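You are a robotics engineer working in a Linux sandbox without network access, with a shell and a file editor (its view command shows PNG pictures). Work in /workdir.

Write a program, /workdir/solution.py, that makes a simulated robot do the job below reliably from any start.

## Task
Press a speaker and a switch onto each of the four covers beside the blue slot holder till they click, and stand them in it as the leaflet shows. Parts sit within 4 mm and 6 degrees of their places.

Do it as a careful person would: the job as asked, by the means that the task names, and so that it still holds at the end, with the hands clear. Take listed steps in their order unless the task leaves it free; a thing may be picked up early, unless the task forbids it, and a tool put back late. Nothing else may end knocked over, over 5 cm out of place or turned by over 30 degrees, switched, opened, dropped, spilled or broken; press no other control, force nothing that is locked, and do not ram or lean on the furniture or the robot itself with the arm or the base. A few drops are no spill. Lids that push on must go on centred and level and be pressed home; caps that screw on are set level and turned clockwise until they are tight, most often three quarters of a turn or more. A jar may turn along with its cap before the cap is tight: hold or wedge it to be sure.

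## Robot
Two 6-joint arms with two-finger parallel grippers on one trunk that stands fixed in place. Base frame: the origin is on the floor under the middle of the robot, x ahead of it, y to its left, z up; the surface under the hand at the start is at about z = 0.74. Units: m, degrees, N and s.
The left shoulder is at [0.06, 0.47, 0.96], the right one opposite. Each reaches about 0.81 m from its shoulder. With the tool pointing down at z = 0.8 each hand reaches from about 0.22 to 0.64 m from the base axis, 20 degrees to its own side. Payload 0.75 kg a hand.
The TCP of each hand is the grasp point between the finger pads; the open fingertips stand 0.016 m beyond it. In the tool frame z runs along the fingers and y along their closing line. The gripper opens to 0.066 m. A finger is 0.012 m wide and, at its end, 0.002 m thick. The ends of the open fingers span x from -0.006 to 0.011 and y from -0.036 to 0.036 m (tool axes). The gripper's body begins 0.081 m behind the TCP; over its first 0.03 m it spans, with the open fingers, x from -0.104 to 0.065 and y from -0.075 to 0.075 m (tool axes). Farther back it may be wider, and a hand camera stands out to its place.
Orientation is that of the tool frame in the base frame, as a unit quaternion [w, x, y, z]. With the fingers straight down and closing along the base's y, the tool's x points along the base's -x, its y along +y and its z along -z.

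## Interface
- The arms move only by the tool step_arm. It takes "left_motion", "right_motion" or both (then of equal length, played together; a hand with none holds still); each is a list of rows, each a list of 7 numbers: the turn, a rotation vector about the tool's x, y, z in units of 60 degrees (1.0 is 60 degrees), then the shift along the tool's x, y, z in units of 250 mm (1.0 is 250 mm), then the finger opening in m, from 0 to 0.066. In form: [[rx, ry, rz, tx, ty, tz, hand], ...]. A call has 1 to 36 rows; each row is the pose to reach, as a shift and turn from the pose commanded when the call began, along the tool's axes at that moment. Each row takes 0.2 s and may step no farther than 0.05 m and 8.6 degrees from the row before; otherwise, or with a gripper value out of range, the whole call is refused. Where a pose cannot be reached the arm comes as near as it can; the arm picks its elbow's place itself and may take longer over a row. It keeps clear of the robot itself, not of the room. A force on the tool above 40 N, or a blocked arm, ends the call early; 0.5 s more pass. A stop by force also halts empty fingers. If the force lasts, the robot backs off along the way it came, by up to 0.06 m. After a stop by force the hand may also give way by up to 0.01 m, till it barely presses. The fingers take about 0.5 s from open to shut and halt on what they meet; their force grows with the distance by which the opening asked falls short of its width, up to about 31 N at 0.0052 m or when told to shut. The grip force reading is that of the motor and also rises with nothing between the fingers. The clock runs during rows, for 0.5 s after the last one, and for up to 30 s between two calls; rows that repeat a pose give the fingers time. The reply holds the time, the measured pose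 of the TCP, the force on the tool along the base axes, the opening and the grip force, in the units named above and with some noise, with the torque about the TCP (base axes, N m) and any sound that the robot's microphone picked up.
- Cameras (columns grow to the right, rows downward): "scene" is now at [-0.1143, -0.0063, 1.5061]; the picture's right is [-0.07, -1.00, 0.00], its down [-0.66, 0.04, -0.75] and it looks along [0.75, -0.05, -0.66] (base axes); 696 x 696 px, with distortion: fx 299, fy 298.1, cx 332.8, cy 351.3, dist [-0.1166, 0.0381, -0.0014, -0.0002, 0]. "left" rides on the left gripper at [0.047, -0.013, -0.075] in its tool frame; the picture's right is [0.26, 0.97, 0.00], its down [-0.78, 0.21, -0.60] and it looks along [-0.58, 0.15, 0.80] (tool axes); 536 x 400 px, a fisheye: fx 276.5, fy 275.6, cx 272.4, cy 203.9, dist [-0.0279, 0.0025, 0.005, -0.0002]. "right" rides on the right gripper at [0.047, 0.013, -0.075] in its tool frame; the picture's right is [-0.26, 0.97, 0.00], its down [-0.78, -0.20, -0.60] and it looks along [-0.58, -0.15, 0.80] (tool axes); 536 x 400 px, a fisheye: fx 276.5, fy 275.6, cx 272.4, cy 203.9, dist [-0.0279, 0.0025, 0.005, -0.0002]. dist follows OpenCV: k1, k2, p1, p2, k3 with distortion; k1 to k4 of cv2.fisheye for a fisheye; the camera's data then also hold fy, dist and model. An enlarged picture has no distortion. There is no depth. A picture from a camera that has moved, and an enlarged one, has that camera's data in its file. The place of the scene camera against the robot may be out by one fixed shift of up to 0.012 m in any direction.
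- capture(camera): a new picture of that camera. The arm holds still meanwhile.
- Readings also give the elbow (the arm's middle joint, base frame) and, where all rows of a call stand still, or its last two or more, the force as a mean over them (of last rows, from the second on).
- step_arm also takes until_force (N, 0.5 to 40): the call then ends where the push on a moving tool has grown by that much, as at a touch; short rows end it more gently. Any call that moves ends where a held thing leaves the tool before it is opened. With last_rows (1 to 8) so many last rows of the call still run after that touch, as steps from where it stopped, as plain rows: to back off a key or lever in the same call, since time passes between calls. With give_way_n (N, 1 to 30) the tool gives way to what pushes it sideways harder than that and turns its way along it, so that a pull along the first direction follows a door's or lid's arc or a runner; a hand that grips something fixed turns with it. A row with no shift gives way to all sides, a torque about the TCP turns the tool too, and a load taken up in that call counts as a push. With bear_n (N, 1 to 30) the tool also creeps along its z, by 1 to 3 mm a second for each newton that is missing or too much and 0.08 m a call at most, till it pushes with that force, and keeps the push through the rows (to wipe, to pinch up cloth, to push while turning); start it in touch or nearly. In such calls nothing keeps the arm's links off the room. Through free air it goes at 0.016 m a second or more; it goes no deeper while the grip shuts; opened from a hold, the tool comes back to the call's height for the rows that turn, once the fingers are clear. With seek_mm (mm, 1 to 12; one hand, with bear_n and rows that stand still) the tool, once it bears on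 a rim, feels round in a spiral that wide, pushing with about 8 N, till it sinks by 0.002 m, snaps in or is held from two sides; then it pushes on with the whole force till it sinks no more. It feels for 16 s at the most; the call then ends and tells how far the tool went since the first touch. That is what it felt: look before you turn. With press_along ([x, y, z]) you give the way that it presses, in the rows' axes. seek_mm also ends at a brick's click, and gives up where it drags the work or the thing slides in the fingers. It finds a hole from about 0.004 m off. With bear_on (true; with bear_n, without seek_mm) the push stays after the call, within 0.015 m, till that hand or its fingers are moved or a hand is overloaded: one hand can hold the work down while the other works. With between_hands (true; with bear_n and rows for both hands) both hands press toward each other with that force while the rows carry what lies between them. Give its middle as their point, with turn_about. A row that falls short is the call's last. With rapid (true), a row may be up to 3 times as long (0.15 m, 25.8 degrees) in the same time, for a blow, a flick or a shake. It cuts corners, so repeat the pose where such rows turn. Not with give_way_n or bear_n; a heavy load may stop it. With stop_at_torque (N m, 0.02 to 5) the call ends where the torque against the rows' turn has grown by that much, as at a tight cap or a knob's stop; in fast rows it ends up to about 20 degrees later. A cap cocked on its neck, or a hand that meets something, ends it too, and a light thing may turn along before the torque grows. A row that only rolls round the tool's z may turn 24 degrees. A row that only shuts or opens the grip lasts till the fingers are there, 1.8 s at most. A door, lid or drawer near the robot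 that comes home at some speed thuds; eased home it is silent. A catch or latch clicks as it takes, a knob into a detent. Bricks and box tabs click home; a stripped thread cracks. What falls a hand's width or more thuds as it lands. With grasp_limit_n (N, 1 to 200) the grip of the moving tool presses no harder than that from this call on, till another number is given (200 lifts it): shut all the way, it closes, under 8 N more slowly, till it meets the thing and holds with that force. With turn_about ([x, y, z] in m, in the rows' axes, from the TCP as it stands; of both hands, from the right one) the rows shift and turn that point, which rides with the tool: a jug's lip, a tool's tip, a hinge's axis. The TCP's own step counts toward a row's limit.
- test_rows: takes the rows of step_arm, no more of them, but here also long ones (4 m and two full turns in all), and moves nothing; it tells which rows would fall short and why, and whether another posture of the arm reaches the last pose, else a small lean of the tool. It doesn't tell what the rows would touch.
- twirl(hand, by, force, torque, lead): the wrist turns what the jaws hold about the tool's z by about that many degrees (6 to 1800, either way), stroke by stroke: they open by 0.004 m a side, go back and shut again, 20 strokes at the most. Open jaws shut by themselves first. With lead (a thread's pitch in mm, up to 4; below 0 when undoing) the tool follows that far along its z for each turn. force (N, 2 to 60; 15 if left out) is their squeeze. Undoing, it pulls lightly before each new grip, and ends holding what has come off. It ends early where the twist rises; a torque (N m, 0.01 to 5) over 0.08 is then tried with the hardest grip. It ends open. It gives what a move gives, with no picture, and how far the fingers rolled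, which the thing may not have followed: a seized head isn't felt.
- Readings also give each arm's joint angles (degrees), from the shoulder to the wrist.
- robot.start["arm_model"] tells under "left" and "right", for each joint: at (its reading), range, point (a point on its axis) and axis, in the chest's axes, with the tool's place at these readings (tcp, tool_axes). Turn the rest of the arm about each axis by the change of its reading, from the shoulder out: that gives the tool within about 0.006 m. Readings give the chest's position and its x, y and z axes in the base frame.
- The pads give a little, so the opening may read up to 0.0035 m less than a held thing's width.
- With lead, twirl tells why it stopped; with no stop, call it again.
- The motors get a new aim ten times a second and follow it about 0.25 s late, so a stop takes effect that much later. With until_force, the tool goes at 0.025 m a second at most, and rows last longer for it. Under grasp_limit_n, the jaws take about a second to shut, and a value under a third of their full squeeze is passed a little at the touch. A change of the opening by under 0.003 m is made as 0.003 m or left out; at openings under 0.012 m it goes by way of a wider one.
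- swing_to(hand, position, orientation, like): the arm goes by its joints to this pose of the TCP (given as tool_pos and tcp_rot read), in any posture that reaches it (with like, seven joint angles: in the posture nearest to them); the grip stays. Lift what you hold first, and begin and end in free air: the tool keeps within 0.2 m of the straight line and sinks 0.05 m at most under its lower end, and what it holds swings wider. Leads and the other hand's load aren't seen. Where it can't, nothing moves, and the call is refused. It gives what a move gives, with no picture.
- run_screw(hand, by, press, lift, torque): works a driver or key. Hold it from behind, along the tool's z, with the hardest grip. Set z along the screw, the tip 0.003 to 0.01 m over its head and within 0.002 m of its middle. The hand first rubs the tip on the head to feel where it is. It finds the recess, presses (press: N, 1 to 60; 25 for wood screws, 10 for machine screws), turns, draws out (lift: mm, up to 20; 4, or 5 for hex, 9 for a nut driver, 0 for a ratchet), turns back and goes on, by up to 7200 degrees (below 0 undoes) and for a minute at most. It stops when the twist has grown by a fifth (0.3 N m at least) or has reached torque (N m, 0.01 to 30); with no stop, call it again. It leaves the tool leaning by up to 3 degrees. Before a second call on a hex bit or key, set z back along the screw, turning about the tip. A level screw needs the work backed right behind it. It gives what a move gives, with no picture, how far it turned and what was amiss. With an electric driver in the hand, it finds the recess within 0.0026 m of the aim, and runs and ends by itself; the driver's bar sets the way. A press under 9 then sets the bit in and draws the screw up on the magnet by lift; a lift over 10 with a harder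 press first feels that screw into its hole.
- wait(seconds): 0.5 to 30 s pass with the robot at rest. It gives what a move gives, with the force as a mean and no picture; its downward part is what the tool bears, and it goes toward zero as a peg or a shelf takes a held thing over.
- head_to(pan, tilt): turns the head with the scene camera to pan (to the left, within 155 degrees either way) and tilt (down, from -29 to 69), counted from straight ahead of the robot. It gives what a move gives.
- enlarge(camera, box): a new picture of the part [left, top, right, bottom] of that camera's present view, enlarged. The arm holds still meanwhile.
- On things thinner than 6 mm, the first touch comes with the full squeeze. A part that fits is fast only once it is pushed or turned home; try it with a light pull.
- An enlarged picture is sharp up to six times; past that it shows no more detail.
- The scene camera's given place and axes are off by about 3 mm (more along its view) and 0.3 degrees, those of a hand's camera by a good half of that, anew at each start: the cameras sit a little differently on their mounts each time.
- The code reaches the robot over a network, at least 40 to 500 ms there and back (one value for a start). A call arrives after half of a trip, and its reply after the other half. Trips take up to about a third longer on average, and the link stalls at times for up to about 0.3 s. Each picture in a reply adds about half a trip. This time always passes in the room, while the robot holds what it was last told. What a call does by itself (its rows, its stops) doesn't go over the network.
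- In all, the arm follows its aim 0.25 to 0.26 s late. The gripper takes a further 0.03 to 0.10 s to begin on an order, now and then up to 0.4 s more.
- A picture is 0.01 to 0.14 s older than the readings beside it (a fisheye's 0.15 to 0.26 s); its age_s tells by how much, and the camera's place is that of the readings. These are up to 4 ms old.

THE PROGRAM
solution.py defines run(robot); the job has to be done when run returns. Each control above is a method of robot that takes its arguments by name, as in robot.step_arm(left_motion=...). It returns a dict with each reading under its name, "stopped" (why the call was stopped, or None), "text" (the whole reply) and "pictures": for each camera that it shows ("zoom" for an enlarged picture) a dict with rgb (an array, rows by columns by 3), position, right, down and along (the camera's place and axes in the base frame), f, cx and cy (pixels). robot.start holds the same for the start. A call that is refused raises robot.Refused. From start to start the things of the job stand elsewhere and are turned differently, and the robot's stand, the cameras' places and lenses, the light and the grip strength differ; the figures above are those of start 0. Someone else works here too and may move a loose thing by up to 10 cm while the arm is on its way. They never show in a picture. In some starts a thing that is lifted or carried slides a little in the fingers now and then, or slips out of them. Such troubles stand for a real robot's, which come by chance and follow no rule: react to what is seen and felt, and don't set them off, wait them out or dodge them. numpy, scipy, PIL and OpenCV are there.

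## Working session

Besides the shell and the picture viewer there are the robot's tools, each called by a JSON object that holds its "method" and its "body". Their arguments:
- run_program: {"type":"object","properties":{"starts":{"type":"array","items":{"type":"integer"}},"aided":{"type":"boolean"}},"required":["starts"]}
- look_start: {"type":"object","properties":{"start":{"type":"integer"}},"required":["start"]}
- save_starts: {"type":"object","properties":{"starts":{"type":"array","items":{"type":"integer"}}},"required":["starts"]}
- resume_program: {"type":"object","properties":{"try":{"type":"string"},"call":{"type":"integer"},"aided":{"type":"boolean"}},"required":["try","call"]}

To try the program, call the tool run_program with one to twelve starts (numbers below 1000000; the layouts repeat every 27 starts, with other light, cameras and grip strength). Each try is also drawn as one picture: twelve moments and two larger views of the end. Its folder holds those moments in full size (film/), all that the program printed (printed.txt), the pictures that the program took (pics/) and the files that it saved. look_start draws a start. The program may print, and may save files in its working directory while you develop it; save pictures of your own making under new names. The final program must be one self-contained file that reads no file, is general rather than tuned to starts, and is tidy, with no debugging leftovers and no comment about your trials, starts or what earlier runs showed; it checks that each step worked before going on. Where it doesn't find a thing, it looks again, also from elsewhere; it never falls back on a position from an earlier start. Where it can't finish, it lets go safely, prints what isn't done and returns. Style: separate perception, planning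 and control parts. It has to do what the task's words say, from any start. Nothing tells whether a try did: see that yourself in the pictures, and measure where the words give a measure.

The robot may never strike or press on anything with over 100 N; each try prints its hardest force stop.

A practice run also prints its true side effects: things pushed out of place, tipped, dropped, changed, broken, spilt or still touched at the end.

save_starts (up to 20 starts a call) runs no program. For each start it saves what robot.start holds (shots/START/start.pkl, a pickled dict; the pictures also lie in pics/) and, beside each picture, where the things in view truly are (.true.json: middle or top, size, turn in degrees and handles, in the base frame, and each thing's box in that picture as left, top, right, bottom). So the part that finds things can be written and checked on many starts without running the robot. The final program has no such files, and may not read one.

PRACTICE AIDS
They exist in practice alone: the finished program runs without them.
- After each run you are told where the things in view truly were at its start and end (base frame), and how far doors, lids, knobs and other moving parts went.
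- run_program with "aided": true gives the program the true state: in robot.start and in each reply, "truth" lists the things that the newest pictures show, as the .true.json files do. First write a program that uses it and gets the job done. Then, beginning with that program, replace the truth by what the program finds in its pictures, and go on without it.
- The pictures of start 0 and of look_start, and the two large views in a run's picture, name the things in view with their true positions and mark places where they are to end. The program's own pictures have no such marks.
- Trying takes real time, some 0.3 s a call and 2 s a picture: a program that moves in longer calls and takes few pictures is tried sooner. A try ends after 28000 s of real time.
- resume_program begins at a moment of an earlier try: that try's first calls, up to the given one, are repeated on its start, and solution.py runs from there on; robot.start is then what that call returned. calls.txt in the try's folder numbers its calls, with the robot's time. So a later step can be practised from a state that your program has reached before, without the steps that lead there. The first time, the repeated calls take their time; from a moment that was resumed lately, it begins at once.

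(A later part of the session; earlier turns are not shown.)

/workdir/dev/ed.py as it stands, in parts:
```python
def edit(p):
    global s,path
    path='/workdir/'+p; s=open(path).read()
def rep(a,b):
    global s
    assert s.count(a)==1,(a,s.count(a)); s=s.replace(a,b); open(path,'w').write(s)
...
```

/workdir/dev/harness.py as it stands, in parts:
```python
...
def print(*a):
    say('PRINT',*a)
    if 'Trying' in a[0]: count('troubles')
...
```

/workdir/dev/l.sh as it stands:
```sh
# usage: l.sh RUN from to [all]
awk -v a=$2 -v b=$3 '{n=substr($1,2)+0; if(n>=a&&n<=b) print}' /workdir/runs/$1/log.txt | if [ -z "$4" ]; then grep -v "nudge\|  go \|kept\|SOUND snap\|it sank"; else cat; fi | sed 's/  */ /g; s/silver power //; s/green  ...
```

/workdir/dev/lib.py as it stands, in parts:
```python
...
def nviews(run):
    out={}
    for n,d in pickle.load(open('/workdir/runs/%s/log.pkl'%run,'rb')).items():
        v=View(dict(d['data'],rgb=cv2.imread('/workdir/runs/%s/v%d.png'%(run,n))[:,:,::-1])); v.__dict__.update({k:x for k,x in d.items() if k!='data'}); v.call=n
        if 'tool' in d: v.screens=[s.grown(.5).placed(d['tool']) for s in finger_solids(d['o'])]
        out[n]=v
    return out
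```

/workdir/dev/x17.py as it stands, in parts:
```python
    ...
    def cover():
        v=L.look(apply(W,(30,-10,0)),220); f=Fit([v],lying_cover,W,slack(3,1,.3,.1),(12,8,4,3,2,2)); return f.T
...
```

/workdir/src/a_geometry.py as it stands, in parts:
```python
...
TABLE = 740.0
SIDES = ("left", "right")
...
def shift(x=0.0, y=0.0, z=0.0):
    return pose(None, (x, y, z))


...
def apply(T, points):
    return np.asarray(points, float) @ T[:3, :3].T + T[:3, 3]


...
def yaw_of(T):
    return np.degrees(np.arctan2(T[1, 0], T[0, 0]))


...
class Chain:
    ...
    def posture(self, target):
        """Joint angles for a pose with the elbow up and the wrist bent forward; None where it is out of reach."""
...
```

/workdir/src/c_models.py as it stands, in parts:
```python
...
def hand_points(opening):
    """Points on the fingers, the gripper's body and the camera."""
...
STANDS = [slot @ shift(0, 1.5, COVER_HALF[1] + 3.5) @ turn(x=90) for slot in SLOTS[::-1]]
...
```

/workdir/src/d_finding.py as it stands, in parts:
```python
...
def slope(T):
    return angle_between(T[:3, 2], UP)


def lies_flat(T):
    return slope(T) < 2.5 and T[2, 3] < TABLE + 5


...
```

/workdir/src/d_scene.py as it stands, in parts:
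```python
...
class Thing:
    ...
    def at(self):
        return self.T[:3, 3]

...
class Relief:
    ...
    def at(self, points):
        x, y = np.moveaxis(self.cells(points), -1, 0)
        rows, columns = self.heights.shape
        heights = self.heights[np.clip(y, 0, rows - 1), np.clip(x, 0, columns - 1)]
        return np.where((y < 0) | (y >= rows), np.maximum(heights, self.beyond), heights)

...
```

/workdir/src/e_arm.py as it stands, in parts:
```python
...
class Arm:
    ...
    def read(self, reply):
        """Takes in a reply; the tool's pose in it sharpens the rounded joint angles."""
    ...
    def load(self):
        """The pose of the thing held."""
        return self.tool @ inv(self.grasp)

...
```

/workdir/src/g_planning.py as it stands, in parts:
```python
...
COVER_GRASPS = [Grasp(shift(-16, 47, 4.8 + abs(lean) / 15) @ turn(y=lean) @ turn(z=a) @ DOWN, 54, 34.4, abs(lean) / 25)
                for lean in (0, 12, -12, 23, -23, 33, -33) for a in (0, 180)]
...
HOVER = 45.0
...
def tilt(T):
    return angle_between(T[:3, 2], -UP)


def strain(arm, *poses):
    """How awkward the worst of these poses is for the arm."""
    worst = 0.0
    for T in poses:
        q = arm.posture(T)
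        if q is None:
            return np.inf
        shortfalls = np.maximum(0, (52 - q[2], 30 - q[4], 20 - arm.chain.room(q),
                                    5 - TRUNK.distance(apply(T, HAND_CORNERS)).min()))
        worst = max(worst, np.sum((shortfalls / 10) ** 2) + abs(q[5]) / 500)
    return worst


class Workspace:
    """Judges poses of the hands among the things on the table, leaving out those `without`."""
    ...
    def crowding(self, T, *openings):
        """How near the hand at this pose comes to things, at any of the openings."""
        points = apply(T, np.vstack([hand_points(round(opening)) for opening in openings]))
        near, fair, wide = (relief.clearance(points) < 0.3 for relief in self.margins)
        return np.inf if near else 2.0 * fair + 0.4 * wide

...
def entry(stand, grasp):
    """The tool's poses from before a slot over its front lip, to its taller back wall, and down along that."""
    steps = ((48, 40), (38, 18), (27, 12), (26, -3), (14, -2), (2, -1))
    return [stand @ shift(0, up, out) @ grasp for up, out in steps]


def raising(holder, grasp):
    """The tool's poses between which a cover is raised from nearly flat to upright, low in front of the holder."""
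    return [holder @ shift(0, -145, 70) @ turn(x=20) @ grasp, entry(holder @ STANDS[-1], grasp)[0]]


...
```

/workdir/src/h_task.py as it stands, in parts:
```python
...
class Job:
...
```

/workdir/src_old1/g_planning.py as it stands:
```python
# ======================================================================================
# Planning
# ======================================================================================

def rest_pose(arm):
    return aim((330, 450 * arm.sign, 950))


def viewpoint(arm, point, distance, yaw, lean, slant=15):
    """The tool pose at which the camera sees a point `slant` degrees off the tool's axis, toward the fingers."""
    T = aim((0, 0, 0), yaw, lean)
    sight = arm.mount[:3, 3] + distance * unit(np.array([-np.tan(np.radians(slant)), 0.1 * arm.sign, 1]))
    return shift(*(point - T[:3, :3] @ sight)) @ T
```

```bash
cd /workdir && cat src/c_models.py && cat dev/harness.py && cat dev/x39.py dev/x21.py dev/t51.py
```

```text
# ======================================================================================
# Perception, part 2: the shapes of the things.
# ======================================================================================

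class Shape:
    """A body made of blocks (low corner, high corner and, if turned, a pose).

    Called with an eye's place it serves as a model: it gives the edges seen from there.
    """
    CORNERS = np.array(list(itertools.product((0, 1), repeat=3)))
    EDGES = [(a, a + b) for a in range(8) for b in (1, 2, 4) if not a & b]

    def __init__(self, blocks, spacing, least=3.0):
        self.solids, self.corners, edges, self.least = [], [], [], least
        for low, high, *T in blocks:
            T = T[0] if T else np.eye(4)
            corners = apply(T, np.where(self.CORNERS, high, low))
            self.solids.append(Solid.box(low, high).placed(T))
            self.corners.append(corners)
            edges += [segment(corners[a], corners[b], spacing) for a, b in self.EDGES
                      if np.linalg.norm(corners[a] - corners[b]) > 1.2 * spacing]
        self.points, self.tangents = join(edges)

    def hides(self, eye, points):
        return np.any([solid.grown(-0.03).hides(eye, points) for solid in self.solids], 0)

    def __call__(self, eye):
        seen = ~self.hides(eye, self.points)
        return [(self.points[seen], self.tangents[seen], colour, 0, self.least)]

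    def outline(self, eye, margin):
        """The edges with nothing of the body within `margin` on their outer side, running anticlockwise."""
        points, tangents = self(eye)[0][:2]
        outward = margin * unit(np.cross(points - eye, tangents))
        free = [~self.hides(eye, eye + 9 * (points + s * outward - eye))
                & ~self.hides(eye, eye + 9 * (points + 0.15 * s * outward - eye)) for s in (1, -1)]
        one_side = free[0] != free[1]
        return points[one_side], (tangents * np.where(free[0], 1, -1)[:, None])[one_side]


def rounded_outline(half, radius, spacing):
    parts = []
    for k, corner in enumerate([(1, 1), (-1, 1), (-1, -1), (1, -1)]):
        centre, out = np.r_[(half - radius) * corner, 0], turn(z=90 * k)[:3, 1]
        following = np.r_[(half - radius) * (-corner[1], corner[0]), 0]
        parts += [circle(centre, radius, 2, 90 * k, 90 * k + 90),
                  segment(centre + radius * out, following + radius * out, spacing)]
    return join(parts)


def window(centre, half, spacing, z=0.0):
    corners = [np.r_[centre + np.array(half) * c, z] for c in [(1, 1), (1, -1), (-1, -1), (-1, 1)]]
    return join([segment(0.85 * a + 0.15 * b, 0.15 * a + 0.85 * b, spacing)
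                 for a, b in zip(corners, corners[1:] + corners[:1])])


# Fingers, in the tool's frame: wedges that meet at their tips.
TIP = np.array([3.35, 0.0, 15.65])
TIP_WIDTH, TIP_THICKNESS = 9.9, 1.55


def finger_solids(opening):
    solids = []
    for s in (1, -1):
        normals = np.array([[0, 0, 1], [0, 0, -1], [1, 0, 0.19], [-1, 0, 0.35], [0, -s, -0.1], [0, s, 0.46]])
        inner = TIP + (0, s * opening / 2, 0)
        solids.append(Solid(normals, normals @ inner + (0, 97, TIP_WIDTH / 2, TIP_WIDTH / 2, 0, TIP_THICKNESS)))
    return solids


@functools.cache
def hand_points(opening):
    """Points on the fingers, the gripper's body and the camera."""
    points = [TIP + (x, s * y, -back) for back in (0, 2, 4, 7, 10, 14, 18, 23, 30, 40, 50, 65, 80)
              for x in np.linspace(-TIP_WIDTH / 2 - 0.35 * back, TIP_WIDTH / 2 + 0.19 * back, 5)
              for y in (opening / 2 + 0.1 * back, opening / 2 + TIP_THICKNESS + 0.46 * back) for s in (1, -1)]
    points += itertools.product(np.linspace(-104, 65, 9), np.linspace(-75, 75, 8), (-81, -111))
    points += itertools.product((-104, -60, -20, 20, 65), (-40, 0, 40), (-140, -170))
    points += itertools.product((30, 65), (-30, 0, 30), (-60,))
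    return np.array(points)


def fingers(opening):
    near, far = (TIP + (s * TIP_WIDTH / 2, opening / 2 - 0.1, 0) for s in (1, -1))
    outer = near + (0, TIP_THICKNESS, 0)
    points, tangents = join([segment(outer + np.array([0.19, 0.46, -1]) * 30, outer, 1.0),
                             segment(0.9 * near + 0.1 * far, 0.1 * near + 0.9 * far, 0.7),
                             segment(far, far + np.array([-0.35, 0.1, -1]) * 40, 1.5)])
    edges = join([(points * (1, s, 1), tangents * (s, 1, s)) for s in (1, -1)])
    return lambda eye: [(*edges, brightness, 1, 5.0)]


# Cover: origin under the middle of the plate, y toward the battery end, z toward the parts.
COVER_HALF = np.array([62.5, 75.0])
PLATE = 1.8
COVER_FOOT = np.array([0.0, -COVER_HALF[1], 0.0])
COVER_BLOCKS = [Solid.box((-58, 29, 0), (53, 48, 18.5)), Solid.box((-58, 48, 0), (54, 69.5, 18.5))]
COVER_SLOT = np.array([45.1, -7.9])
COVER_POSTS = [(-36.5, 2), (7.5, 2), (-38.5, -40.5), (5.5, -40.5)]
SEATS = {"speaker": shift(36.1, 56, 16.3), "switch": shift(*COVER_SLOT, 5.0)}
COVER_TERMINALS = np.array([(49.9, 37.6, 20.1), (-1.0, 56.1, 20.1), (-54.9, 37.6, 20.1), (-54.9, 56.1, 20.1)])
COVER_OUTLINE = join([rounded_outline(COVER_HALF, 9.0, 3.0),
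                      window(COVER_SLOT, (2.1, 5.4), 2.0), window((-36.1, 20.9), (4.3, 3.4), 2.0)])


def plate(eye):
    points, tangents = COVER_OUTLINE[0] + (0, 0, PLATE), COVER_OUTLINE[1]
    seen = ~np.any([block.hides(eye, points) for block in COVER_BLOCKS], 0)
    return points[seen], tangents[seen]


def terminals(eye):
    """The bright beads at the batteries' ends."""
    points, tangents = (apply(facing(eye - COVER_TERMINALS.mean(0)), ring) for ring in circle((0, 0, 0), 1.4, 8))
    return [(*join([(points + bead, tangents) for bead in COVER_TERMINALS]), weakest_colour, -1, 5.0)]


def lying_cover(eye):
    return [(*plate(eye), greenness, 1, 3.0)]


# Speaker: origin under its middle, z toward the magnet, the copper tab toward -y.
SPEAKER_RADIUS, SPEAKER_RIM, SPEAKER_HEIGHT = 11.45, 2.9, 5.8
SPEAKER_TAB = np.array([0.0, -9.1, 3.7])
SPEAKER_SOLIDS = [Solid.disc((0, 0), SPEAKER_RADIUS, 0, SPEAKER_RIM), Solid.disc((0, 0), 7.0, 0, SPEAKER_HEIGHT)]


def speaker(eye):
    foot, rim, magnet = (circle((0, 0, z), radius, 60) for z, radius in
                         ((0, SPEAKER_RADIUS), (SPEAKER_RIM, SPEAKER_RADIUS), (SPEAKER_HEIGHT, 6.8)))
    points, tangents = join([foot, rim, magnet, window(SPEAKER_TAB[:2], (4.7, 1.4), 0.5, SPEAKER_TAB[2])])
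    seen = ~np.any([solid.grown(-0.3).hides(eye, points) for solid in SPEAKER_SOLIDS], 0)
    return [(points[seen], tangents[seen], colour, 0, 3.0)]


# Switch: origin in the middle of the flange's knob side, z toward the pins, the knob toward -y.
SWITCH_HALF = np.array([3.45, 13.7])
SWITCH_BLOCKS = [((-3.25, -13.7, 0), (3.25, 13.7, 0.6)), ((-3.45, -8.6, 0.2), (3.45, 8.6, 5.95)),
                 ((-3.3, -8.45, 5.95), (3.3, 8.45, 6.75)), ((-1.8, -4.5, -4.25), (1.8, -0.75, 0))]
SWITCH_PIN_TIPS = np.array([(x, y, 10.3) for x in (-1.45, 1.45) for y in (-6.1, -2.03, 2.03, 6.1)])
SWITCH = Shape(SWITCH_BLOCKS + [(tip - (0.2, 0.4, 3.55), tip + (0.2, 0.4, 0)) for tip in SWITCH_PIN_TIPS], 0.7)
SWITCH_BODY = Shape(SWITCH_BLOCKS, 0.7)
SWITCH_KNOB = np.array([0.0, -2.7, -2.8])
SWITCH_MIDDLE = np.array([0.0, 0.0, 3.0])
SWITCH_HOLES = [join([circle((0, y, z), 1.1, 10) for y in (-11.1, 11.1)]) for z in (-0.01, 0.61)]
SWITCH_FACE = join([SWITCH_HOLES[0], window((0, 0), (2.0, 5.2), 0.7, -0.01)])
SWITCH_BACK = join([SWITCH_HOLES[1]] + [window(tip[:2], (0.2, 0.4), 0.7, 10.31) for tip in SWITCH_PIN_TIPS]
                   + [window((x, y), (0.52, 0.8), 0.5, 7.0) for x in (-2.97, 2.97) for y in (-6.85, 0, 6.85)])


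def switch(eye):
    """Seen from steeply above, the pins' sides don't show against the copper between them."""
    rise = unit(eye)[2]
    points, tangents = SWITCH_BACK if rise > 0 else SWITCH_FACE
    seen = ~SWITCH.hides(eye, points) & (abs(rise) > 0.25) & ((points[:, 2] < 1) | (rise > 0.6))
    body = (SWITCH_BODY if rise > 0.8 else SWITCH)(eye)[0][:2]
    return [(*distinct(*join([body, (points[seen], tangents[seen])]), eye, 0.7), colour, 0, 2.0)]


def seated_parts(eye, kinds=tuple(SEATS), every=2):
    """The edges of the parts on a cover, in its frame."""
    return [(apply(SEATS[kind], points[::every]), tangents[::every], *how) for kind in kinds
            for points, tangents, *how in {"speaker": speaker, "switch": switch}[kind](eye - SEATS[kind][:3, 3])]


def raised_cover(eye, kinds=tuple(SEATS)):
    """A cover off the table, before any background."""
    return [(*plate(eye), strongest_colour, 1, 2.5)] + terminals(eye) + seated_parts(eye, kinds, 4)


# Holder: origin on the table under its middle, the label toward -y. A slot's origin is the middle of its floor.
HOLDER_HALF, HOLDER_TOP = np.array([71.9, 89.5]), 2.9
HOLDER_LABEL = np.array([0.0, -86.0, HOLDER_TOP])
SLOTS = [shift(0, -71.65 + 45 * k, HOLDER_TOP) @ turn(x=-11.8) for k in range(4)]
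STANDS = [slot @ shift(0, 1.5, COVER_HALF[1] + 3.5) @ turn(x=90) for slot in SLOTS[::-1]]
SETTLING = shift(*COVER_FOOT + (0, 0, 1.5)) @ turn(x=-3.2) @ shift(*-COVER_FOOT)
HOLDER = Shape([((*-HOLDER_HALF, 0), (*HOLDER_HALF, HOLDER_TOP)),
                (HOLDER_LABEL - (20, 3.5, 0.01), HOLDER_LABEL + (20, 3.5, 0.01))]
               + [((-67.9, 2, 0), (67.9, 6.95, 36.1), slot) for slot in SLOTS]
               + [((-67.9, -7.2, -2), (67.9, -6.2, 23.9), slot) for slot in SLOTS], 5.0)


def holder_outline(eye):
    return [(*HOLDER.outline(eye, 3.0), blueness, -1, 3.0)]


# Parts board: origin on the table under its middle, the speakers' pedestals toward +y.
BOARD_HALF, BOARD_TOP = np.array([72.0, 43.0]), 6.0
BOARD_COLUMNS = (-54, -18, 18, 54)
PEDESTALS = [shift(x, 22, 13) for x in BOARD_COLUMNS]
BOARD = Shape([((*-BOARD_HALF, 0), (*BOARD_HALF, BOARD_TOP))]
              + [((x - 4, y - 4, BOARD_TOP), (x + 4, y + 4, 14)) for x in BOARD_COLUMNS for y in (-30.5, -9.5)], 2.0)


def block(low, high):
    return np.where(Shape.CORNERS, high, low).astype(float)


COVER_FACE = np.array([(x, y, 0) for x in np.linspace(-57, 57, 11) for y in np.linspace(-69.5, 69.5, 14)])
FOOTPRINT = np.vstack([rounded_outline(COVER_HALF, 9.0, 7.0)[0], COVER_FACE])
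PLATE_TILES = [FOOTPRINT[(np.abs(FOOTPRINT - (x, y, 0)) < (27, 31, 1)).all(1)]
               for x in (-42, 0, 42) for y in (-50, 0, 50)]

# The room that each kind of thing takes, as the corners of convex bodies; a glint is a switch seen from afar.
HULLS = {
    "cover": [np.vstack([tile, tile + (0, 0, PLATE)]) for tile in PLATE_TILES]
    + [block((-60, 29.5, 0), (54, 65, 18.5)), circle((36.1, 56, 22), 14, 12)[0],
       block((41.5, -21.6, 0), (48.6, 5.8, 15.3))] + [circle((x, y, 10), 3.5, 8)[0] for x, y in COVER_POSTS],
    "speaker": [np.vstack([circle((0, 0, z), SPEAKER_RADIUS, 12)[0] for z in (0, SPEAKER_RIM)]),
                circle((0, 0, SPEAKER_HEIGHT), 7.0, 12)[0]],
    "switch": [block(*corners) for corners in SWITCH_BLOCKS] + [block((-1.7, -6.5, 6.75), (1.7, 6.5, 10.3))],
    "glint": [circle((0, 0, 4), 14, 12)[0]],
    "holder": HOLDER.corners,
    "board": BOARD.corners + [circle(T[:3, 3], 9, 12)[0] for T in PEDESTALS],
}


import pickle,os,json,time,traceback,sys
np.set_printoptions(precision=2,suppress=True,linewidth=250)
def startno(): return int(os.getcwd().split('start')[-1])
LOG=[]; _out=open('log.txt','a'); CALLS=[0]; NOW=[0]; VIEWS={}; VERB=True
_print=print
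def say(*a):
    _print('[%d %.0fs]'%(CALLS[0],NOW[0]),*[('%.2f'%x if isinstance(x,float) else x) for x in a],file=_out,flush=True)
class Abort(BaseException): pass
T0=[None]; LIMIT=dict(time=1300,troubles=5,set_downs=5); COUNT=dict(troubles=0,set_downs=0)
def count(k):
    COUNT[k]+=1
    if COUNT[k]>LIMIT[k]: raise Abort(k)
class Spy:
    def __init__(s,robot): s._r=robot; s.start=robot.start; s.Refused=robot.Refused
    def __getattr__(s,n):
        f=getattr(s._r,n)
        def g(**k):
            try: r=f(**k)
            except s.Refused as e: CALLS[0]+=1; say('REFUSED',n,e); raise
            CALLS[0]+=1; NOW[0]=r.get('time',NOW[0]); s.last=r
            if T0[0] is None: T0[0]=NOW[0]
            if NOW[0]-T0[0]>LIMIT['time']: raise Abort('time')
            if r.get('stopped'): say('STOP',r['stopped'][:160])
            if 'short' in r['text']: say('SHORT',[(k,v) for k,v in r.items() if 'short' in k or 'short' in str(v) and k!='text'])
            if 'heard' in r['text']: say('SOUND',r.get('heard'))
            if n=='enlarge':
                d=dict(r['pictures']['zoom']); cv2.imwrite('v%d.png'%CALLS[0],d.pop('rgb')[:,:,::-1]); VIEWS[CALLS[0]]=dict(data=d)
            return r
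        return g
_follow=Arm.follow
def _f(s,path):
    _follow(s,path)
    if len(path): d=s.tool; g=s.place(path[-1]); say('  go',s.side,g[:3,3].round(),'err',(apply(d,TIP)-apply(g,TIP)).round(1),rotvec(d@inv(g)).round(1),'q',s.q.round())
Arm.follow=_f
def near(robot,p,n=1):
    t=robot.last.get('truth')
    if t:
        t=t['things'] if isinstance(t,dict) else t
        for x in sorted([x for x in t if 'centre' in x],key=lambda x:np.linalg.norm(np.array(x['centre'])*1000-p))[:n]: say('     TRUE',x['name'],np.array(x['centre'])*1000,x.get('yaw'),x.get('tilt'),x.get('foot_top_z'))
_look=Arm.look
def _l(s,p,span):
    v=_look(s,p,span); v.call=CALLS[0]; VIEWS[CALLS[0]].update(T=v.T.copy(),tool=s.tool,o=s.opening,h=s.side,p=np.array(p),q=s.q.copy(),fits=[]); near(s.robot,p); return v
Arm.look=_l
_hlook=Head.look
def _hl(s,p,span):
    v=_hlook(s,p,span); v.call=CALLS[0]; VIEWS[CALLS[0]].update(T=v.T.copy(),h='scene',p=np.array(p),fits=[]); span<200 and near(s.robot,p,3); return v
Head.look=_hl
_locate=locate
def locate(view,model,guesses,*a,**k):
    f=_locate(view,model,guesses,*a,**k); g=guesses[len(guesses)//2]
    say('   fit',view.call,model.__name__,float(f.share),f.hits,'off',unstep(inv(g)@f.T).round(1)); VIEWS[view.call]['fits'].append((model.__name__,f.T,g)); return f
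_frc=fit_raised_cover
def fit_raised_cover(view,T,*a):
    f=_frc(view,T,*a)
    if f: say('   fit',view.call,'raised',float(f.share),f.hits,'off',unstep(inv(T)@f.T).round(1)); VIEWS[view.call]['fits'].append(('raised_cover',f.T,T))
    else: say('   fit',view.call,'raised NONE'); VIEWS[view.call]['fits'].append(('raised_cover',T,T))
    return f
_ffc=fit_fallen_cover
def fit_fallen_cover(views,G,*a):
    f=_ffc(views,G,*a); T=f.T if f else G[0]
    say('   fit',[v.call for v in views],'fallen',*((float(f.share),f.hits) if f else ['NONE']),apply(T,(0,0,9)).round(),'yaw %d slope %d'%(yaw_of(T),slope(T)),'off',unstep(inv(G[0])@T).round(1))
    for v in views: VIEWS[v.call]['fits'].append(('raised_cover',T,G[0]))
    return f
_fsw=fit_switch
def fit_switch(view,T,*a):
    f=_fsw(view,T,*a)
    if f: say('   fit',view.call,'switch',float(f.share),f.hits,'off',unstep(inv(T)@f.T).round(1),'tilt %.0f'%angle_between(f.T[:3,2],UP)); VIEWS[view.call]['fits'].append(('switch',f.T,T))
    else: say('   fit',view.call,'switch NONE'); VIEWS[view.call]['fits'].append(('switch',T,T))
    return f
_settle=Scene.settle
def _se(s,part,views):
    B=[b.T for b in s.boards]; z=part.at[2]; _settle(s,part,views); say('   settle %.1f'%(part.at[2]-z),*[unstep(inv(T)@b.T).round(1) for T,b in zip(B,s.boards)])
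Scene.settle=_se
def print(*a):
    say('PRINT',*a)
    if 'Trying' in a[0]: count('troubles')
_sd=Job.set_down
def _sd2(s,*a): count('set_downs'); return _sd(s,*a)
Job.set_down=_sd2
_find=SwitchFinder.find
def _fi(s,views,p,r):
    f=_find(s,views,p,r); say('   find',views[0].call,views[1].call,float(f.share),f.hits,apply(f.T,SWITCH_MIDDLE)-p,'z',f.T[:3,2],'y',f.T[:3,1],'knob',float(knob_shows(views,f.T)))
    for v in views: VIEWS[v.call]['fits'].append(('switch',f.T,f.T))
    return f
SwitchFinder.find=_fi
def brief(x):
    if isinstance(x,np.ndarray): return '<%s %d>'%(x[:3,3].round(1),yaw_of(x)) if x.shape==(4,4) else str(x.round(1))
    if isinstance(x,Arm): return x.side
    if isinstance(x,Thing): return x.kind+brief(x.T)
    if isinstance(x,Grasp): return 'G(w%g o%g t%d c%.1f)'%(x.width,x.opening,tilt(x.T),x.cost)
    if isinstance(x,(list,tuple)): return '('+' '.join(map(brief,x))+')'
    if isinstance(x,np.bool_): return str(x)
    if isinstance(x,float): return '%.2f'%x
    return str(x) if isinstance(x,(str,int,bool,type(None))) else type(x).__name__
def traced(f,name,args=True):
    def g(*a,**k):
        if args: say(name,*map(brief,a[1:]))
        t=time.process_time(); r=f(*a,**k)
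        if r is not None or not args: say(name,'->',brief(r),'cpu %.1f'%(time.process_time()-t))
        return r
    return g
for _n_ in 'rescue take lay take_cover drag_cover stand_cover lower_into measure_standing slide_standing find_knob examine come_to set_down hand_over fit_part recover'.split():
    if hasattr(Job,_n_): setattr(Job,_n_,traced(getattr(Job,_n_),_n_.upper()))
for _n_ in 'plan_next_cover plan_picking plan_rescue'.split(): globals()[_n_]=traced(globals()[_n_],_n_,False)
_grip=Arm.grip
def _g(s,*a): p=s.tool[:3,3]; _grip(s,*a); say('  grip',s.side,a,'->',float(s.opening),'sag',(s.tool[:3,3]-p).round(1))
Arm.grip=_g
_press=Arm.press_home
def _p(s,*a):
    T=s.load; r=_press(s,*a); say('  press',s.side,r,unstep(inv(T)@s.load).round(1)); return r
Arm.press_home=_p
_pr=Arm.press
def _p2(s,*a):
    T=s.load; send=s.send
    def sd(*a,**k): send(*a,**k); say('    pushed',unstep(inv(T)@s.load).round(1),'F',s.force,s.snapped)
    s.send=sd
    try: r=_pr(s,*a)
    finally: del s.send
    say('  PUSH',s.side,r); return r
Arm.press=_p2
_set=Arm.settle
def _st(s,T): _set(s,T); say('    settle',s.side,(apply(s.tool,TIP)-apply(T,TIP)).round(1),'F',s.force)
Arm.settle=_st
_app=Arm.gets_to
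def _ap(s,T,a,b,point=TIP,way=None,**k):
    c=CALLS[0]; r=_app(s,T,a,b,point,way,**k); e=apply(s.tool,point)-apply(T,point); say('   approach',s.side,a,b,'calls',CALLS[0]-c,'err',e.round(1),'own',(inv(s.load)[:3,:3]@e).round(1) if s.held else ''); return r
Arm.gets_to=_ap
_survey=Job.survey
def _su(s):
    _survey(s); c=s.scene; say('SURVEY',s.standing,s.fitted,brief(c.covers),brief(c.boards),'speakers',*[p.at.round() for p in c.speakers],'switches',*[p.at.round() for p in c.switches])
Job.survey=_su
def keeping(n):
    f=getattr(Job,n)
    def g(s,*a):
        keep(s,'k%d'%CALLS[0],(n,a)); return f(s,*a)
    setattr(Job,n,g)
for _n_ in 'advance fit_part stand_cover'.split(): keeping(_n_)
def register():
    import types; m=types.ModuleType(__name__); m.__dict__.update(globals()); sys.modules[__name__]=m
def keep(job,name,what=None):
    register(); t=time.process_time()
    st={k:v for k,v in job.__dict__.items() if k not in('arms','left','right','calibration','head','finder','dbg')}
    pickle.dump((CALLS[0],st,[{k:v for k,v in a.__dict__.items() if k not in('robot','lens','chain')} for a in job.arms],{k:v for k,v in job.head.__dict__.items() if k!='robot'},START[0],what),open(name+'.pkl','wb')); say('kept',name,what and what[0]); dump()
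def restore(robot,f):
    register()
    n,st,arms,head,start,what=pickle.load(open('/workdir/runs/'+f+'.pkl','rb')); robot.start=START[0]=start; job=Job.__new__(Job); job.__dict__.update(st); CALLS[0]=n
    job.left,job.right=job.arms=[Arm(robot,s) for s in SIDES]; job.head=Head.__new__(Head); job.head.__dict__.update(head,robot=robot); job.finder=SwitchFinder()
    for a,d in zip(job.arms,arms): a.__dict__.update(d)
    return job,what
START=[None]
def dump(): pickle.dump(VIEWS,open('log.pkl','wb'))
_run=globals().get('run')
def run(robot):
    robot=Spy(robot); START[0]=robot.start
    try: experiment(robot)
    except Abort as e: say('PRINT ABORT',str(e))
    except Exception: say(traceback.format_exc()); _print(traceback.format_exc()[-120:])
    finally: dump(); say('END cpu',time.process_time())
def truth(name): return [t for t in json.load(open('/workdir/shots/%d/pics/000_scene.true.json'%(startno()%27)))['things'] if name in t['name']]
DROP=[]
_follow2=Arm.follow
def _f2(s,path):
    if DROP and s.held and DROP[0](s,path) is not None:
        fr=DROP.pop(0)(s,path); c=s.lead(path); n=max(1,int(round(fr*len(c)))); c=c[:n+1]
        step=s.robot.step_arm; o=s.opening
        def call(control,**k):
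            rows=k[s.side+'_motion']
            for r in rows[-2:]: r[6]=min(66,o+14)/1000
            return Arm.call(s,control,**k)
        s.call=call
        try: s.send(c)
        finally: del s.call
        say('XXX DROP',s.held.kind,'fr %.2f'%fr,n,len(path),brief(s.load),'tilt %.0f'%angle_between(s.load[:3,2],UP)); s.asked_opening=0; s.send([s.command])
        raise Stopped('provoked: the held thing left the tool')
    return _follow2(s,path)
Arm.follow=_f2
# bare covers, each dropped once somewhere on its way
LIMIT.update(troubles=9,time=900)
rng=np.random.default_rng(startno()+100)
_rc=raised_cover
def raised_cover(eye,kinds=()): return _rc(eye,())
def fp(self,cover,kind): self.fitted.append(kind); return True
Job.fit_part=fp
def ms(self): self.park(self.left); near(self.left.robot,self.next_stand[:3,3]); return 0.0
Job.measure_standing=ms
_sc=Job.stand_cover; DONE=set()
def sc(self,cover):
    if self.standing not in DONE:
        DONE.add(self.standing); phase=rng.choice(3,p=(.3,.45,.25)); fr=rng.uniform(.3,1); skip=[1+(phase if phase<2 else rng.integers(2,6))]
        def when(s,path):
            if skip[0]<0 or skip[0]==0: skip[0]=-1; return fr
            skip[0]-=1
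        DROP[:]=[when]
    return _sc(self,cover)
Job.stand_cover=sc
def experiment(robot): _run(robot)
def experiment(robot): _run(robot)
exec(open('/workdir/dev/lib.py').read())
import types
class U(pickle.Unpickler):
    def find_class(s,m,n): return globals()[n] if m.startswith('<') else super().find_class(m,n)
ims=[]
for s in (0,1,2,3,4,6,12):
    V=nviews('047_start%d'%s); N=sorted(V); k=max(i for i,n in enumerate(N) if V[n].h=='scene')
    n,st,arms,head,start,(cover,at)=U(open('/workdir/runs/047_start%d/fallen.pkl'%s,'rb')).load()
    sc=st['scene']; cover=min(sc.covers,key=lambda c:gap(c.T,cover.T)[0]); views=[V[n] for n in N[k:]]
    for use in (views[:1],views[:2],views[:3]):
        t=time.time(); f=find_fallen_cover(sc,cover,use,at[:3,3],())
        print(s,len(use),'%.1fs'%(time.time()-t),f and (apply(f.T,(0,0,9)).round(1),round(yaw_of(f.T)),round(angle_between(f.T[:3,2],UP)),f.hits,round(f.share,2)))
    print('   ',[l for l in open('/workdir/runs/047_start%d/log.txt'%s) if 'TRUE' in l][-1].strip())
    for v in views[:2]: ims.append(label(cv2.resize(overlay(v,raised_cover,f.T,1.5,r=20) if f else bright(v.rgb),(390,390),interpolation=cv2.INTER_AREA),'%d %s'%(s,v.h)))
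save(ims,4)
```

```bash
cd /workdir && cat dev/lib.py | head -60 && cat > dev/t52.py <<'EOF'
exec(open('/workdir/dev/lib.py').read())
class U(pickle.Unpickler):
    def find_class(s,m,n): return globals()[n] if m.startswith('<') else super().find_class(m,n)
class Rb:
    Refused=Exception
def loadk(f):
    n,st,arms,head,start,what=U(open('/workdir/runs/'+f+'.pkl','rb')).load()
    rb=Rb(); rb.start=start; job=Job.__new__(Job); job.__dict__.update(st)
    job.left,job.right=job.arms=[Arm(rb,s) for s in SIDES]
    for a,d in zip(job.arms,arms): a.__dict__.update(d)
    return job,what
if __name__=='__main__':
  job,what=loadk('048_start0/'+sorted(os.listdir('runs/048_start0'),key=lambda f:(not f.startswith('k'),f))[0][:-4])
  a=job.left; print(a.chain.limits)
  for g in COVER_GRASPS:
    print(np.round(tilt(g.T)),round(yaw_of(g.T)),[None if q is None else q.round() for q in [a.posture(T) for T in raising(job.holder,g.T)+[entry(job.holder@STANDS[0],g.T)[k] for k in (0,5)]]])
EOF
ls runs/048_start0 | grep '^k'; python3 dev/t52.py
```

```text
import pickle,glob,json,sys,os,time
for _f in sorted(glob.glob('/workdir/src/*.py')): exec(compile(open(_f).read(),_f,'exec'))
np.set_printoptions(precision=2,suppress=True,linewidth=220)
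def plot(series,w=400,h=300,title=''):
    im=np.full((h,w,3),255,np.uint8); X=np.concatenate([s[0] for s in series]);Y=np.concatenate([s[1] for s in series])
    x0,x1,y0,y1=X.min(),X.max()+1e-9,Y.min(),Y.max()+1e-9
    for k,(x,y) in enumerate(series):
        P=np.c_[10+(np.array(x)-x0)/(x1-x0)*(w-20),h-10-(np.array(y)-y0)/(y1-y0)*(h-35)].astype(np.int32); c=[(200,0,0),(0,130,0),(0,0,220),(0,0,0),(200,120,0),(150,0,150)][k%6]
        cv2.polylines(im,[P],False,c,1,cv2.LINE_AA)
        for p in P: cv2.circle(im,tuple(p),2,c,-1)
    cv2.putText(im,'%s x %.2f..%.2f y %.2f..%.2f'%(title,x0,x1,y0,y1),(5,15),0,0.45,(0,0,0)); return im
def save(ims,cols=3,f='/tmp/m.png',size=None):
    if size: ims=[cv2.resize(i,(size,i.shape[0]*size//i.shape[1]),interpolation=cv2.INTER_AREA) for i in ims]
    h=max(i.shape[0] for i in ims); w=max(i.shape[1] for i in ims); cols=min(cols,len(ims))
    W=np.zeros((h*((len(ims)+cols-1)//cols),w*cols,3),np.uint8)
    for k,i in enumerate(ims): W[k//cols*h:k//cols*h+i.shape[0],k%cols*w:k%cols*w+i.shape[1]]=i
    cv2.imwrite(f,W[:,:,::-1])
def bright(rgb,g=1.8): return (255*np.clip(rgb/255.*g,0,1)**.7).astype(np.uint8)
def dots(im,pts,col=(255,0,0),scale=1,r=10):
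    for p in pts:
        if np.all(abs(p)<3000): cv2.circle(im,tuple(int(x) for x in ((p+.5)*scale-.5)*16),r,col,-1,cv2.LINE_AA,4)
    return im
def picture(f):
    d=json.load(open(f[:-4]+'.json')); d['rgb']=cv2.imread(f)[:,:,::-1].copy(); return d
def views(run):
    LOG,V=pickle.load(open('/workdir/runs/%s/log.pkl'%run,'rb')); out={}
    F=[f for f in sorted(glob.glob('/workdir/runs/%s/pics/*_zoom.png'%run)) if json.load(open(f[:-4]+'.json'))['position'][2]<1.4]
    for (n,d),f in zip(V.items(),F[-len(V):]):
        v=View(picture(f)); v.T=d['T']; v.__dict__.update(tool=d['tool'],o=d['o'],h=d['h'],p=d['p'],q=d['q']); v.screens=[s.grown(.5).placed(d['tool']) for s in finger_solids(d['o'])]; out[n]=v
    return out
def overlay(v,model,T,g=1.2,col=(255,0,0),im=None,r=9):
    im=bright(v.rgb,g) if im is None else im
    for P,*_ in model(apply(inv(T),v.eye)):
        P=apply(T,P); dots(im,v.pixels(P[v.shows(P)]),col,r=r)
    return im
def label(im,t): cv2.putText(im,str(t),(4,16),0,.55,(255,255,0),2); return im
def nviews(run):
    out={}
    for n,d in pickle.load(open('/workdir/runs/%s/log.pkl'%run,'rb')).items():
        v=View(dict(d['data'],rgb=cv2.imread('/workdir/runs/%s/v%d.png'%(run,n))[:,:,::-1])); v.__dict__.update({k:x for k,x in d.items() if k!='data'}); v.call=n
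        if 'tool' in d: v.screens=[s.grown(.5).placed(d['tool']) for s in finger_solids(d['o'])]
        out[n]=v
    return out
k111.pkl
k113.pkl
k133.pkl
k135.pkl
k153.pkl
k155.pkl
k173.pkl
k175.pkl
k195.pkl
k197.pkl
k215.pkl
k217.pkl
k237.pkl
k239.pkl
k39.pkl
k56.pkl
k79.pkl
k89.pkl
k93.pkl
[[-175.  175.]
 [-104.   70.]
 [   2.  178.]
 [-175.  175.]
 [-105.  126.]
 [-175.  175.]]
0.0 180 [array([ 48.,  31.,  89., -20.,  46., -30.]), array([  60.,   30.,  109., -105.,   60.,   50.]), array([  46.,   41.,   86., -109.,   47.,   40.]), array([  43.,   51.,   78., -113.,   46.,   44.])]
0.0 0 [array([ 47.,  30.,  91., -20.,  45., 150.]), array([  59.,   29.,  110., -106.,   60., -129.]), array([  45.,   40.,   88., -110.,   47., -138.]), array([  43.,   50.,   80., -114.,   46., -135.])]
12.0 180 [array([ 51.,  38.,  78., -25.,  62., -25.]), array([ 62.,  35.,  98., -91.,  70.,  40.]), array([ 49.,  47.,  74., -94.,  58.,  28.]), array([ 46.,  57.,  65., -97.,  56.,  29.])]
12.0 0 [array([ 51.,  37.,  80., -26.,  61., 155.]), array([  62.,   34.,  100.,  -92.,   70., -139.]), array([  49.,   46.,   76.,  -95.,   58., -151.]), array([  46.,   56.,   68.,  -98.,   56., -149.])]
12.0 180 [array([ 44.,  26.,  98.,  -8.,  31., -42.]), array([  56.,   25.,  118., -123.,   53.,   62.]), array([  42.,   37.,   95., -130.,   38.,   58.]), array([  39.,   47.,   87., -136.,   39.,   62.])]
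12.0 0 [array([ 43.,  26.,  99.,  -8.,  31., 138.]), array([  55.,   25.,  119., -124.,   53., -117.]), array([  41.,   36.,   96., -132.,   38., -121.]), array([  38.,   46.,   88., -137.,   39., -116.])]
23.0 180 [array([ 53.,  45.,  66., -29.,  77., -23.]), array([ 63.,  41.,  86., -83.,  80.,  33.]), array([ 51.,  55.,  59., -86.,  70.,  17.]), None]
23.0 0 [array([ 53.,  44.,  68., -29.,  76., 157.]), array([  63.,   40.,   88.,  -83.,   79., -146.]), array([  50.,   53.,   62.,  -86.,   70., -161.]), array([  48.,   64.,   51.,  -87.,   68., -161.])]
23.0 180 [array([ 39.,  24., 105.,  16.,  21., -67.]), array([  51.,   23.,  124., -144.,   49.,   76.]), None, None]
23.0 0 [array([ 39.,  24., 106.,  18.,  20., 110.]), array([  50.,   23.,  124., -145.,   49., -103.]), None, None]
33.0 180 [array([ 55.,  54.,  53., -33.,  91., -24.]), array([ 63.,  48.,  74., -78.,  89.,  26.]), None, None]
33.0 0 [array([ 55.,  52.,  56., -33.,  90., 156.]), array([  63.,   46.,   76.,  -77.,   89., -152.]), None, None]
33.0 180 [array([  35.,   24.,  109.,   55.,   19., -109.]), None, None, None]
33.0 0 [array([ 34.,  24., 110.,  58.,  19.,  69.]), None, None, None]
```

```bash
cd /workdir && python3 - <<'EOF'
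exec(open('/workdir/dev/ed.py').read())
edit('src/g_planning.py')
rep('''    """How awkward the worst of these poses is for the arm."""
    worst = 0.0
    for T in poses:
        q = arm.posture(T)
        if q is None:
            return np.inf
''','''    """How awkward the worst of these poses is for the arm, which has to pass straight from each to the next."""
    worst, q = 0.0, None
    for T in poses:
        before, q = q, arm.posture(T)
        if q is None or before is not None and np.abs(q - before).max() > 170:
            return np.inf
''')
EOF
cat dev/ed.py; sh dev/l.sh 048_start3 135 160 | cut -c1-200; ls runs/048_start3 runs/048_start12 | grep '^k' | tr '\n' ' '; sh dev/l.sh 048_start12 240 260 | cut -c1-200
```

```text
def edit(p):
    global s,path
    path='/workdir/'+p; s=open(path).read()
def rep(a,b):
    global s
    assert s.count(a)==1,(a,s.count(a)); s=s.replace(a,b); open(path,'w').write(s)
def between(a,b,new):
    global s
    assert s.count(a)==1,(a,s.count(a)); i=s.index(a); j=s.index(b,i+1) if b else len(s); s=s[:i]+new+s[j:]; open(path,'w').write(s)
[136 209s] TRUE cover [352. 23. 794.] 179.00 0 [0.785, 0.804]
[136 209s] fit 136 raised 0.77 89 off [ 1. 0.1 -1.3 -0.4 -0.2 -0.6]
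[137 212s] XXX DROP cover fr 0.90 10 11 <[408.2 209.5 811.4] -89> tilt 20
[138 214s] PRINT Trying again: provoked: the held thing left the tool.
[138 214s] RECOVER
[141 217s] grip left (12.0,) -> 12.00 sag [0. 0.3 0.2]
[145 223s] RESCUE cover<[408.1 209.8 765.7] -89>
[146 223s] fit [146] fallen 0.84 147 [404. 179. 769.] yaw -90 slope 13 off [-1. 2. -2.4 0.9 0.2 -0.2]
[149 227s] TRUE cover [402. 180. 772.] -90.00 14 [0.744, 0.8]
[151 230s] TRUE cover [402. 180. 772.] -90.00 14 [0.744, 0.8]
[155 238s] TRUE cover [402. 180. 772.] -90.00 14 [0.744, 0.8]
[155 238s] fit [147, 149, 151, 155] fallen 0.80 554 [402. 178. 770.] yaw -90 slope 13 off [-0.6 1.2 -2.4 1.2 -0.4 -0.3]
[155 238s] PRINT Trying again: the fallen cover is out of reach.
[155 238s] RECOVER
[158 246s] grip right (66.0,) -> 66.00 sag [-0. 0.1 0. ]
k111.pkl k124.pkl k142.pkl k167.pkl k177.pkl k204.pkl k222.pkl k244.pkl k261.pkl k278.pkl k295.pkl k318.pkl k341.pkl k39.pkl k55.pkl k74.pkl k84.pkl k108.pkl k126.pkl k145.pkl k162.pkl k179.pkl k196.pkl k219.pkl k242.pkl k265.pkl k269.pkl k37.pkl k53.pkl k71.pkl k81.pkl [240 426s] grip left (12.0,) -> 12.10 sag [ 0.1 -0.1 0.1]
[244 433s] RESCUE cover<[511.7 112.3 813.5] -89>
[245 433s] fit [245] fallen 0.65 113 [501. 151. 788.] yaw -91 slope 0 off [ 0.3 -3.6 3.7 0.4 -1.7 -0.9]
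[248 438s] TRUE cover [500. 148. 788.] -91.00 0 [0.779, 0.798]
[250 441s] TRUE cover [500. 148. 788.] -91.00 0 [0.779, 0.798]
[254 449s] TRUE cover [500. 148. 788.] -91.00 0 [0.779, 0.798]
[254 449s] fit [246, 248, 250, 254] fallen 0.61 423 [501. 150. 788.] yaw -91 slope 0 off [ 0. 0.5 -0.1 -0.9 -1.3 -0.5]
[254 449s] PRINT Trying again: the fallen cover is out of reach.
[254 449s] RECOVER
[257 458s] grip right (66.0,) -> 66.00 sag [0. 0.1 0.1]
```

```bash
cd /workdir && cat > dev/t53.py <<'EOF'
import sys
_s=open('/workdir/dev/t52.py').read().split("if __name__")[0]; exec(_s)
for f,c,yaw,sl in (('048_start3/k142',(402,178,770),-90,13),('048_start12/k242',(501,150,788),-91,0)):
    job,what=loadk(f); cover=job.fallen; 
    V=nviews(f.split('/')[0]); n=155 if sl else 254; cover.T=V[n].fits[-1][1]
    print(f,cover.T[:3,3],slope(cover.T),lies_flat(cover.T),job.standing,job.fitted,cover is job.current,[c is cover for c in job.scene.covers])
    sp=Workspace(job.scene,cover); arm=job.left
    for g in COVER_GRASPS:
        T=cover.T
        poses = [T @ shift(z=back) @ g.T for back in (20, 0, HOVER + 20)]
        pts=apply(poses[0],hand_points(54)); r=sp.margins[0]; cl=pts[:,2]-TABLE-r.at(pts); k=cl.argmin()
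        print(round(tilt(g.T)),'strain %.1f'%strain(arm,*poses),'crowd',sp.crowding(poses[0],g.opening),pts[k].round(),r.at(pts)[k],'stand %.1f'%strain(arm, *raising(sp.holder, g.T), *entry(job.next_stand, g.T)[::5]))
EOF
python3 dev/t53.py
```

```text
Traceback (most recent call last):
  File "/workdir/dev/t53.py", line 4, in <module>
    job,what=loadk(f); cover=job.fallen;
             ~~~~~^^^
  File "<string>", line 7, in loadk
FileNotFoundError: [Errno 2] No such file or directory: '/workdir/runs/048_start3/k142.pkl'
```

```bash
cd /workdir && sed -i "s#048_start3/k142#048_start3/k145#; s#048_start12/k242#048_start12/k244#" dev/t53.py; python3 dev/t53.py
```

```text
048_start3/k145 [399.78 178.32 761.7 ] 13.964673037081107 False 1 ['speaker', 'switch'] True [True, False, False]
0 strain 0.1 crowd inf [482. 187. 771.] 37.82812 stand 0.1
0 strain 0.2 crowd inf [482. 188. 771.] 37.82812 stand inf
12 strain 0.2 crowd inf [482. 187. 771.] 37.82812 stand 0.1
12 strain 0.3 crowd inf [482. 187. 771.] 37.82812 stand inf
12 strain 0.1 crowd inf [482. 200. 771.] 37.82812 stand inf
12 strain 0.2 crowd inf [482. 201. 771.] 37.82812 stand inf
23 strain 1.3 crowd inf [482. 186. 770.] 37.82812 stand 0.1
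23 strain 1.0 crowd inf [482. 187. 770.] 37.82812 stand inf
23 strain 0.2 crowd inf [482. 201. 770.] 37.82812 stand inf
23 strain 0.2 crowd inf [482. 201. 770.] 37.82812 stand inf
33 strain inf crowd inf [481. 186. 769.] 37.82812 stand 0.1
33 strain 5.9 crowd inf [481. 187. 770.] 37.82812 stand inf
33 strain 0.2 crowd inf [482. 201. 770.] 37.82812 stand inf
33 strain 0.2 crowd inf [481. 201. 770.] 37.82812 stand inf
048_start12/k244 [500.61 149.76 778.69] 0.40494770605842373 False 2 ['speaker', 'switch'] True [False, True]
0 strain 2.0 crowd inf [576. 159. 803.] 146.8439 stand 0.1
0 strain 1.4 crowd inf [576. 159. 803.] 146.8439 stand inf
12 strain inf crowd inf [576. 159. 803.] 146.8439 stand 0.1
12 strain inf crowd inf [576. 159. 803.] 146.8439 stand inf
12 strain 0.2 crowd inf [577. 169. 803.] 146.8439 stand 0.1
12 strain 0.2 crowd inf [577. 169. 803.] 146.8439 stand inf
23 strain inf crowd inf [576. 159. 803.] 146.8439 stand 0.2
23 strain inf crowd inf [576. 159. 803.] 146.8439 stand inf
23 strain 0.2 crowd inf [577. 169. 803.] 146.8439 stand inf
23 strain 0.2 crowd inf [577. 169. 803.] 146.8439 stand inf
33 strain inf crowd inf [576. 160. 803.] 146.8439 stand 1.5
33 strain inf crowd inf [576. 160. 803.] 146.8439 stand inf
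33 strain 0.2 crowd inf [577. 168. 803.] 146.8439 stand inf
33 strain 0.2 crowd inf [577. 168. 803.] 146.8439 stand inf
```

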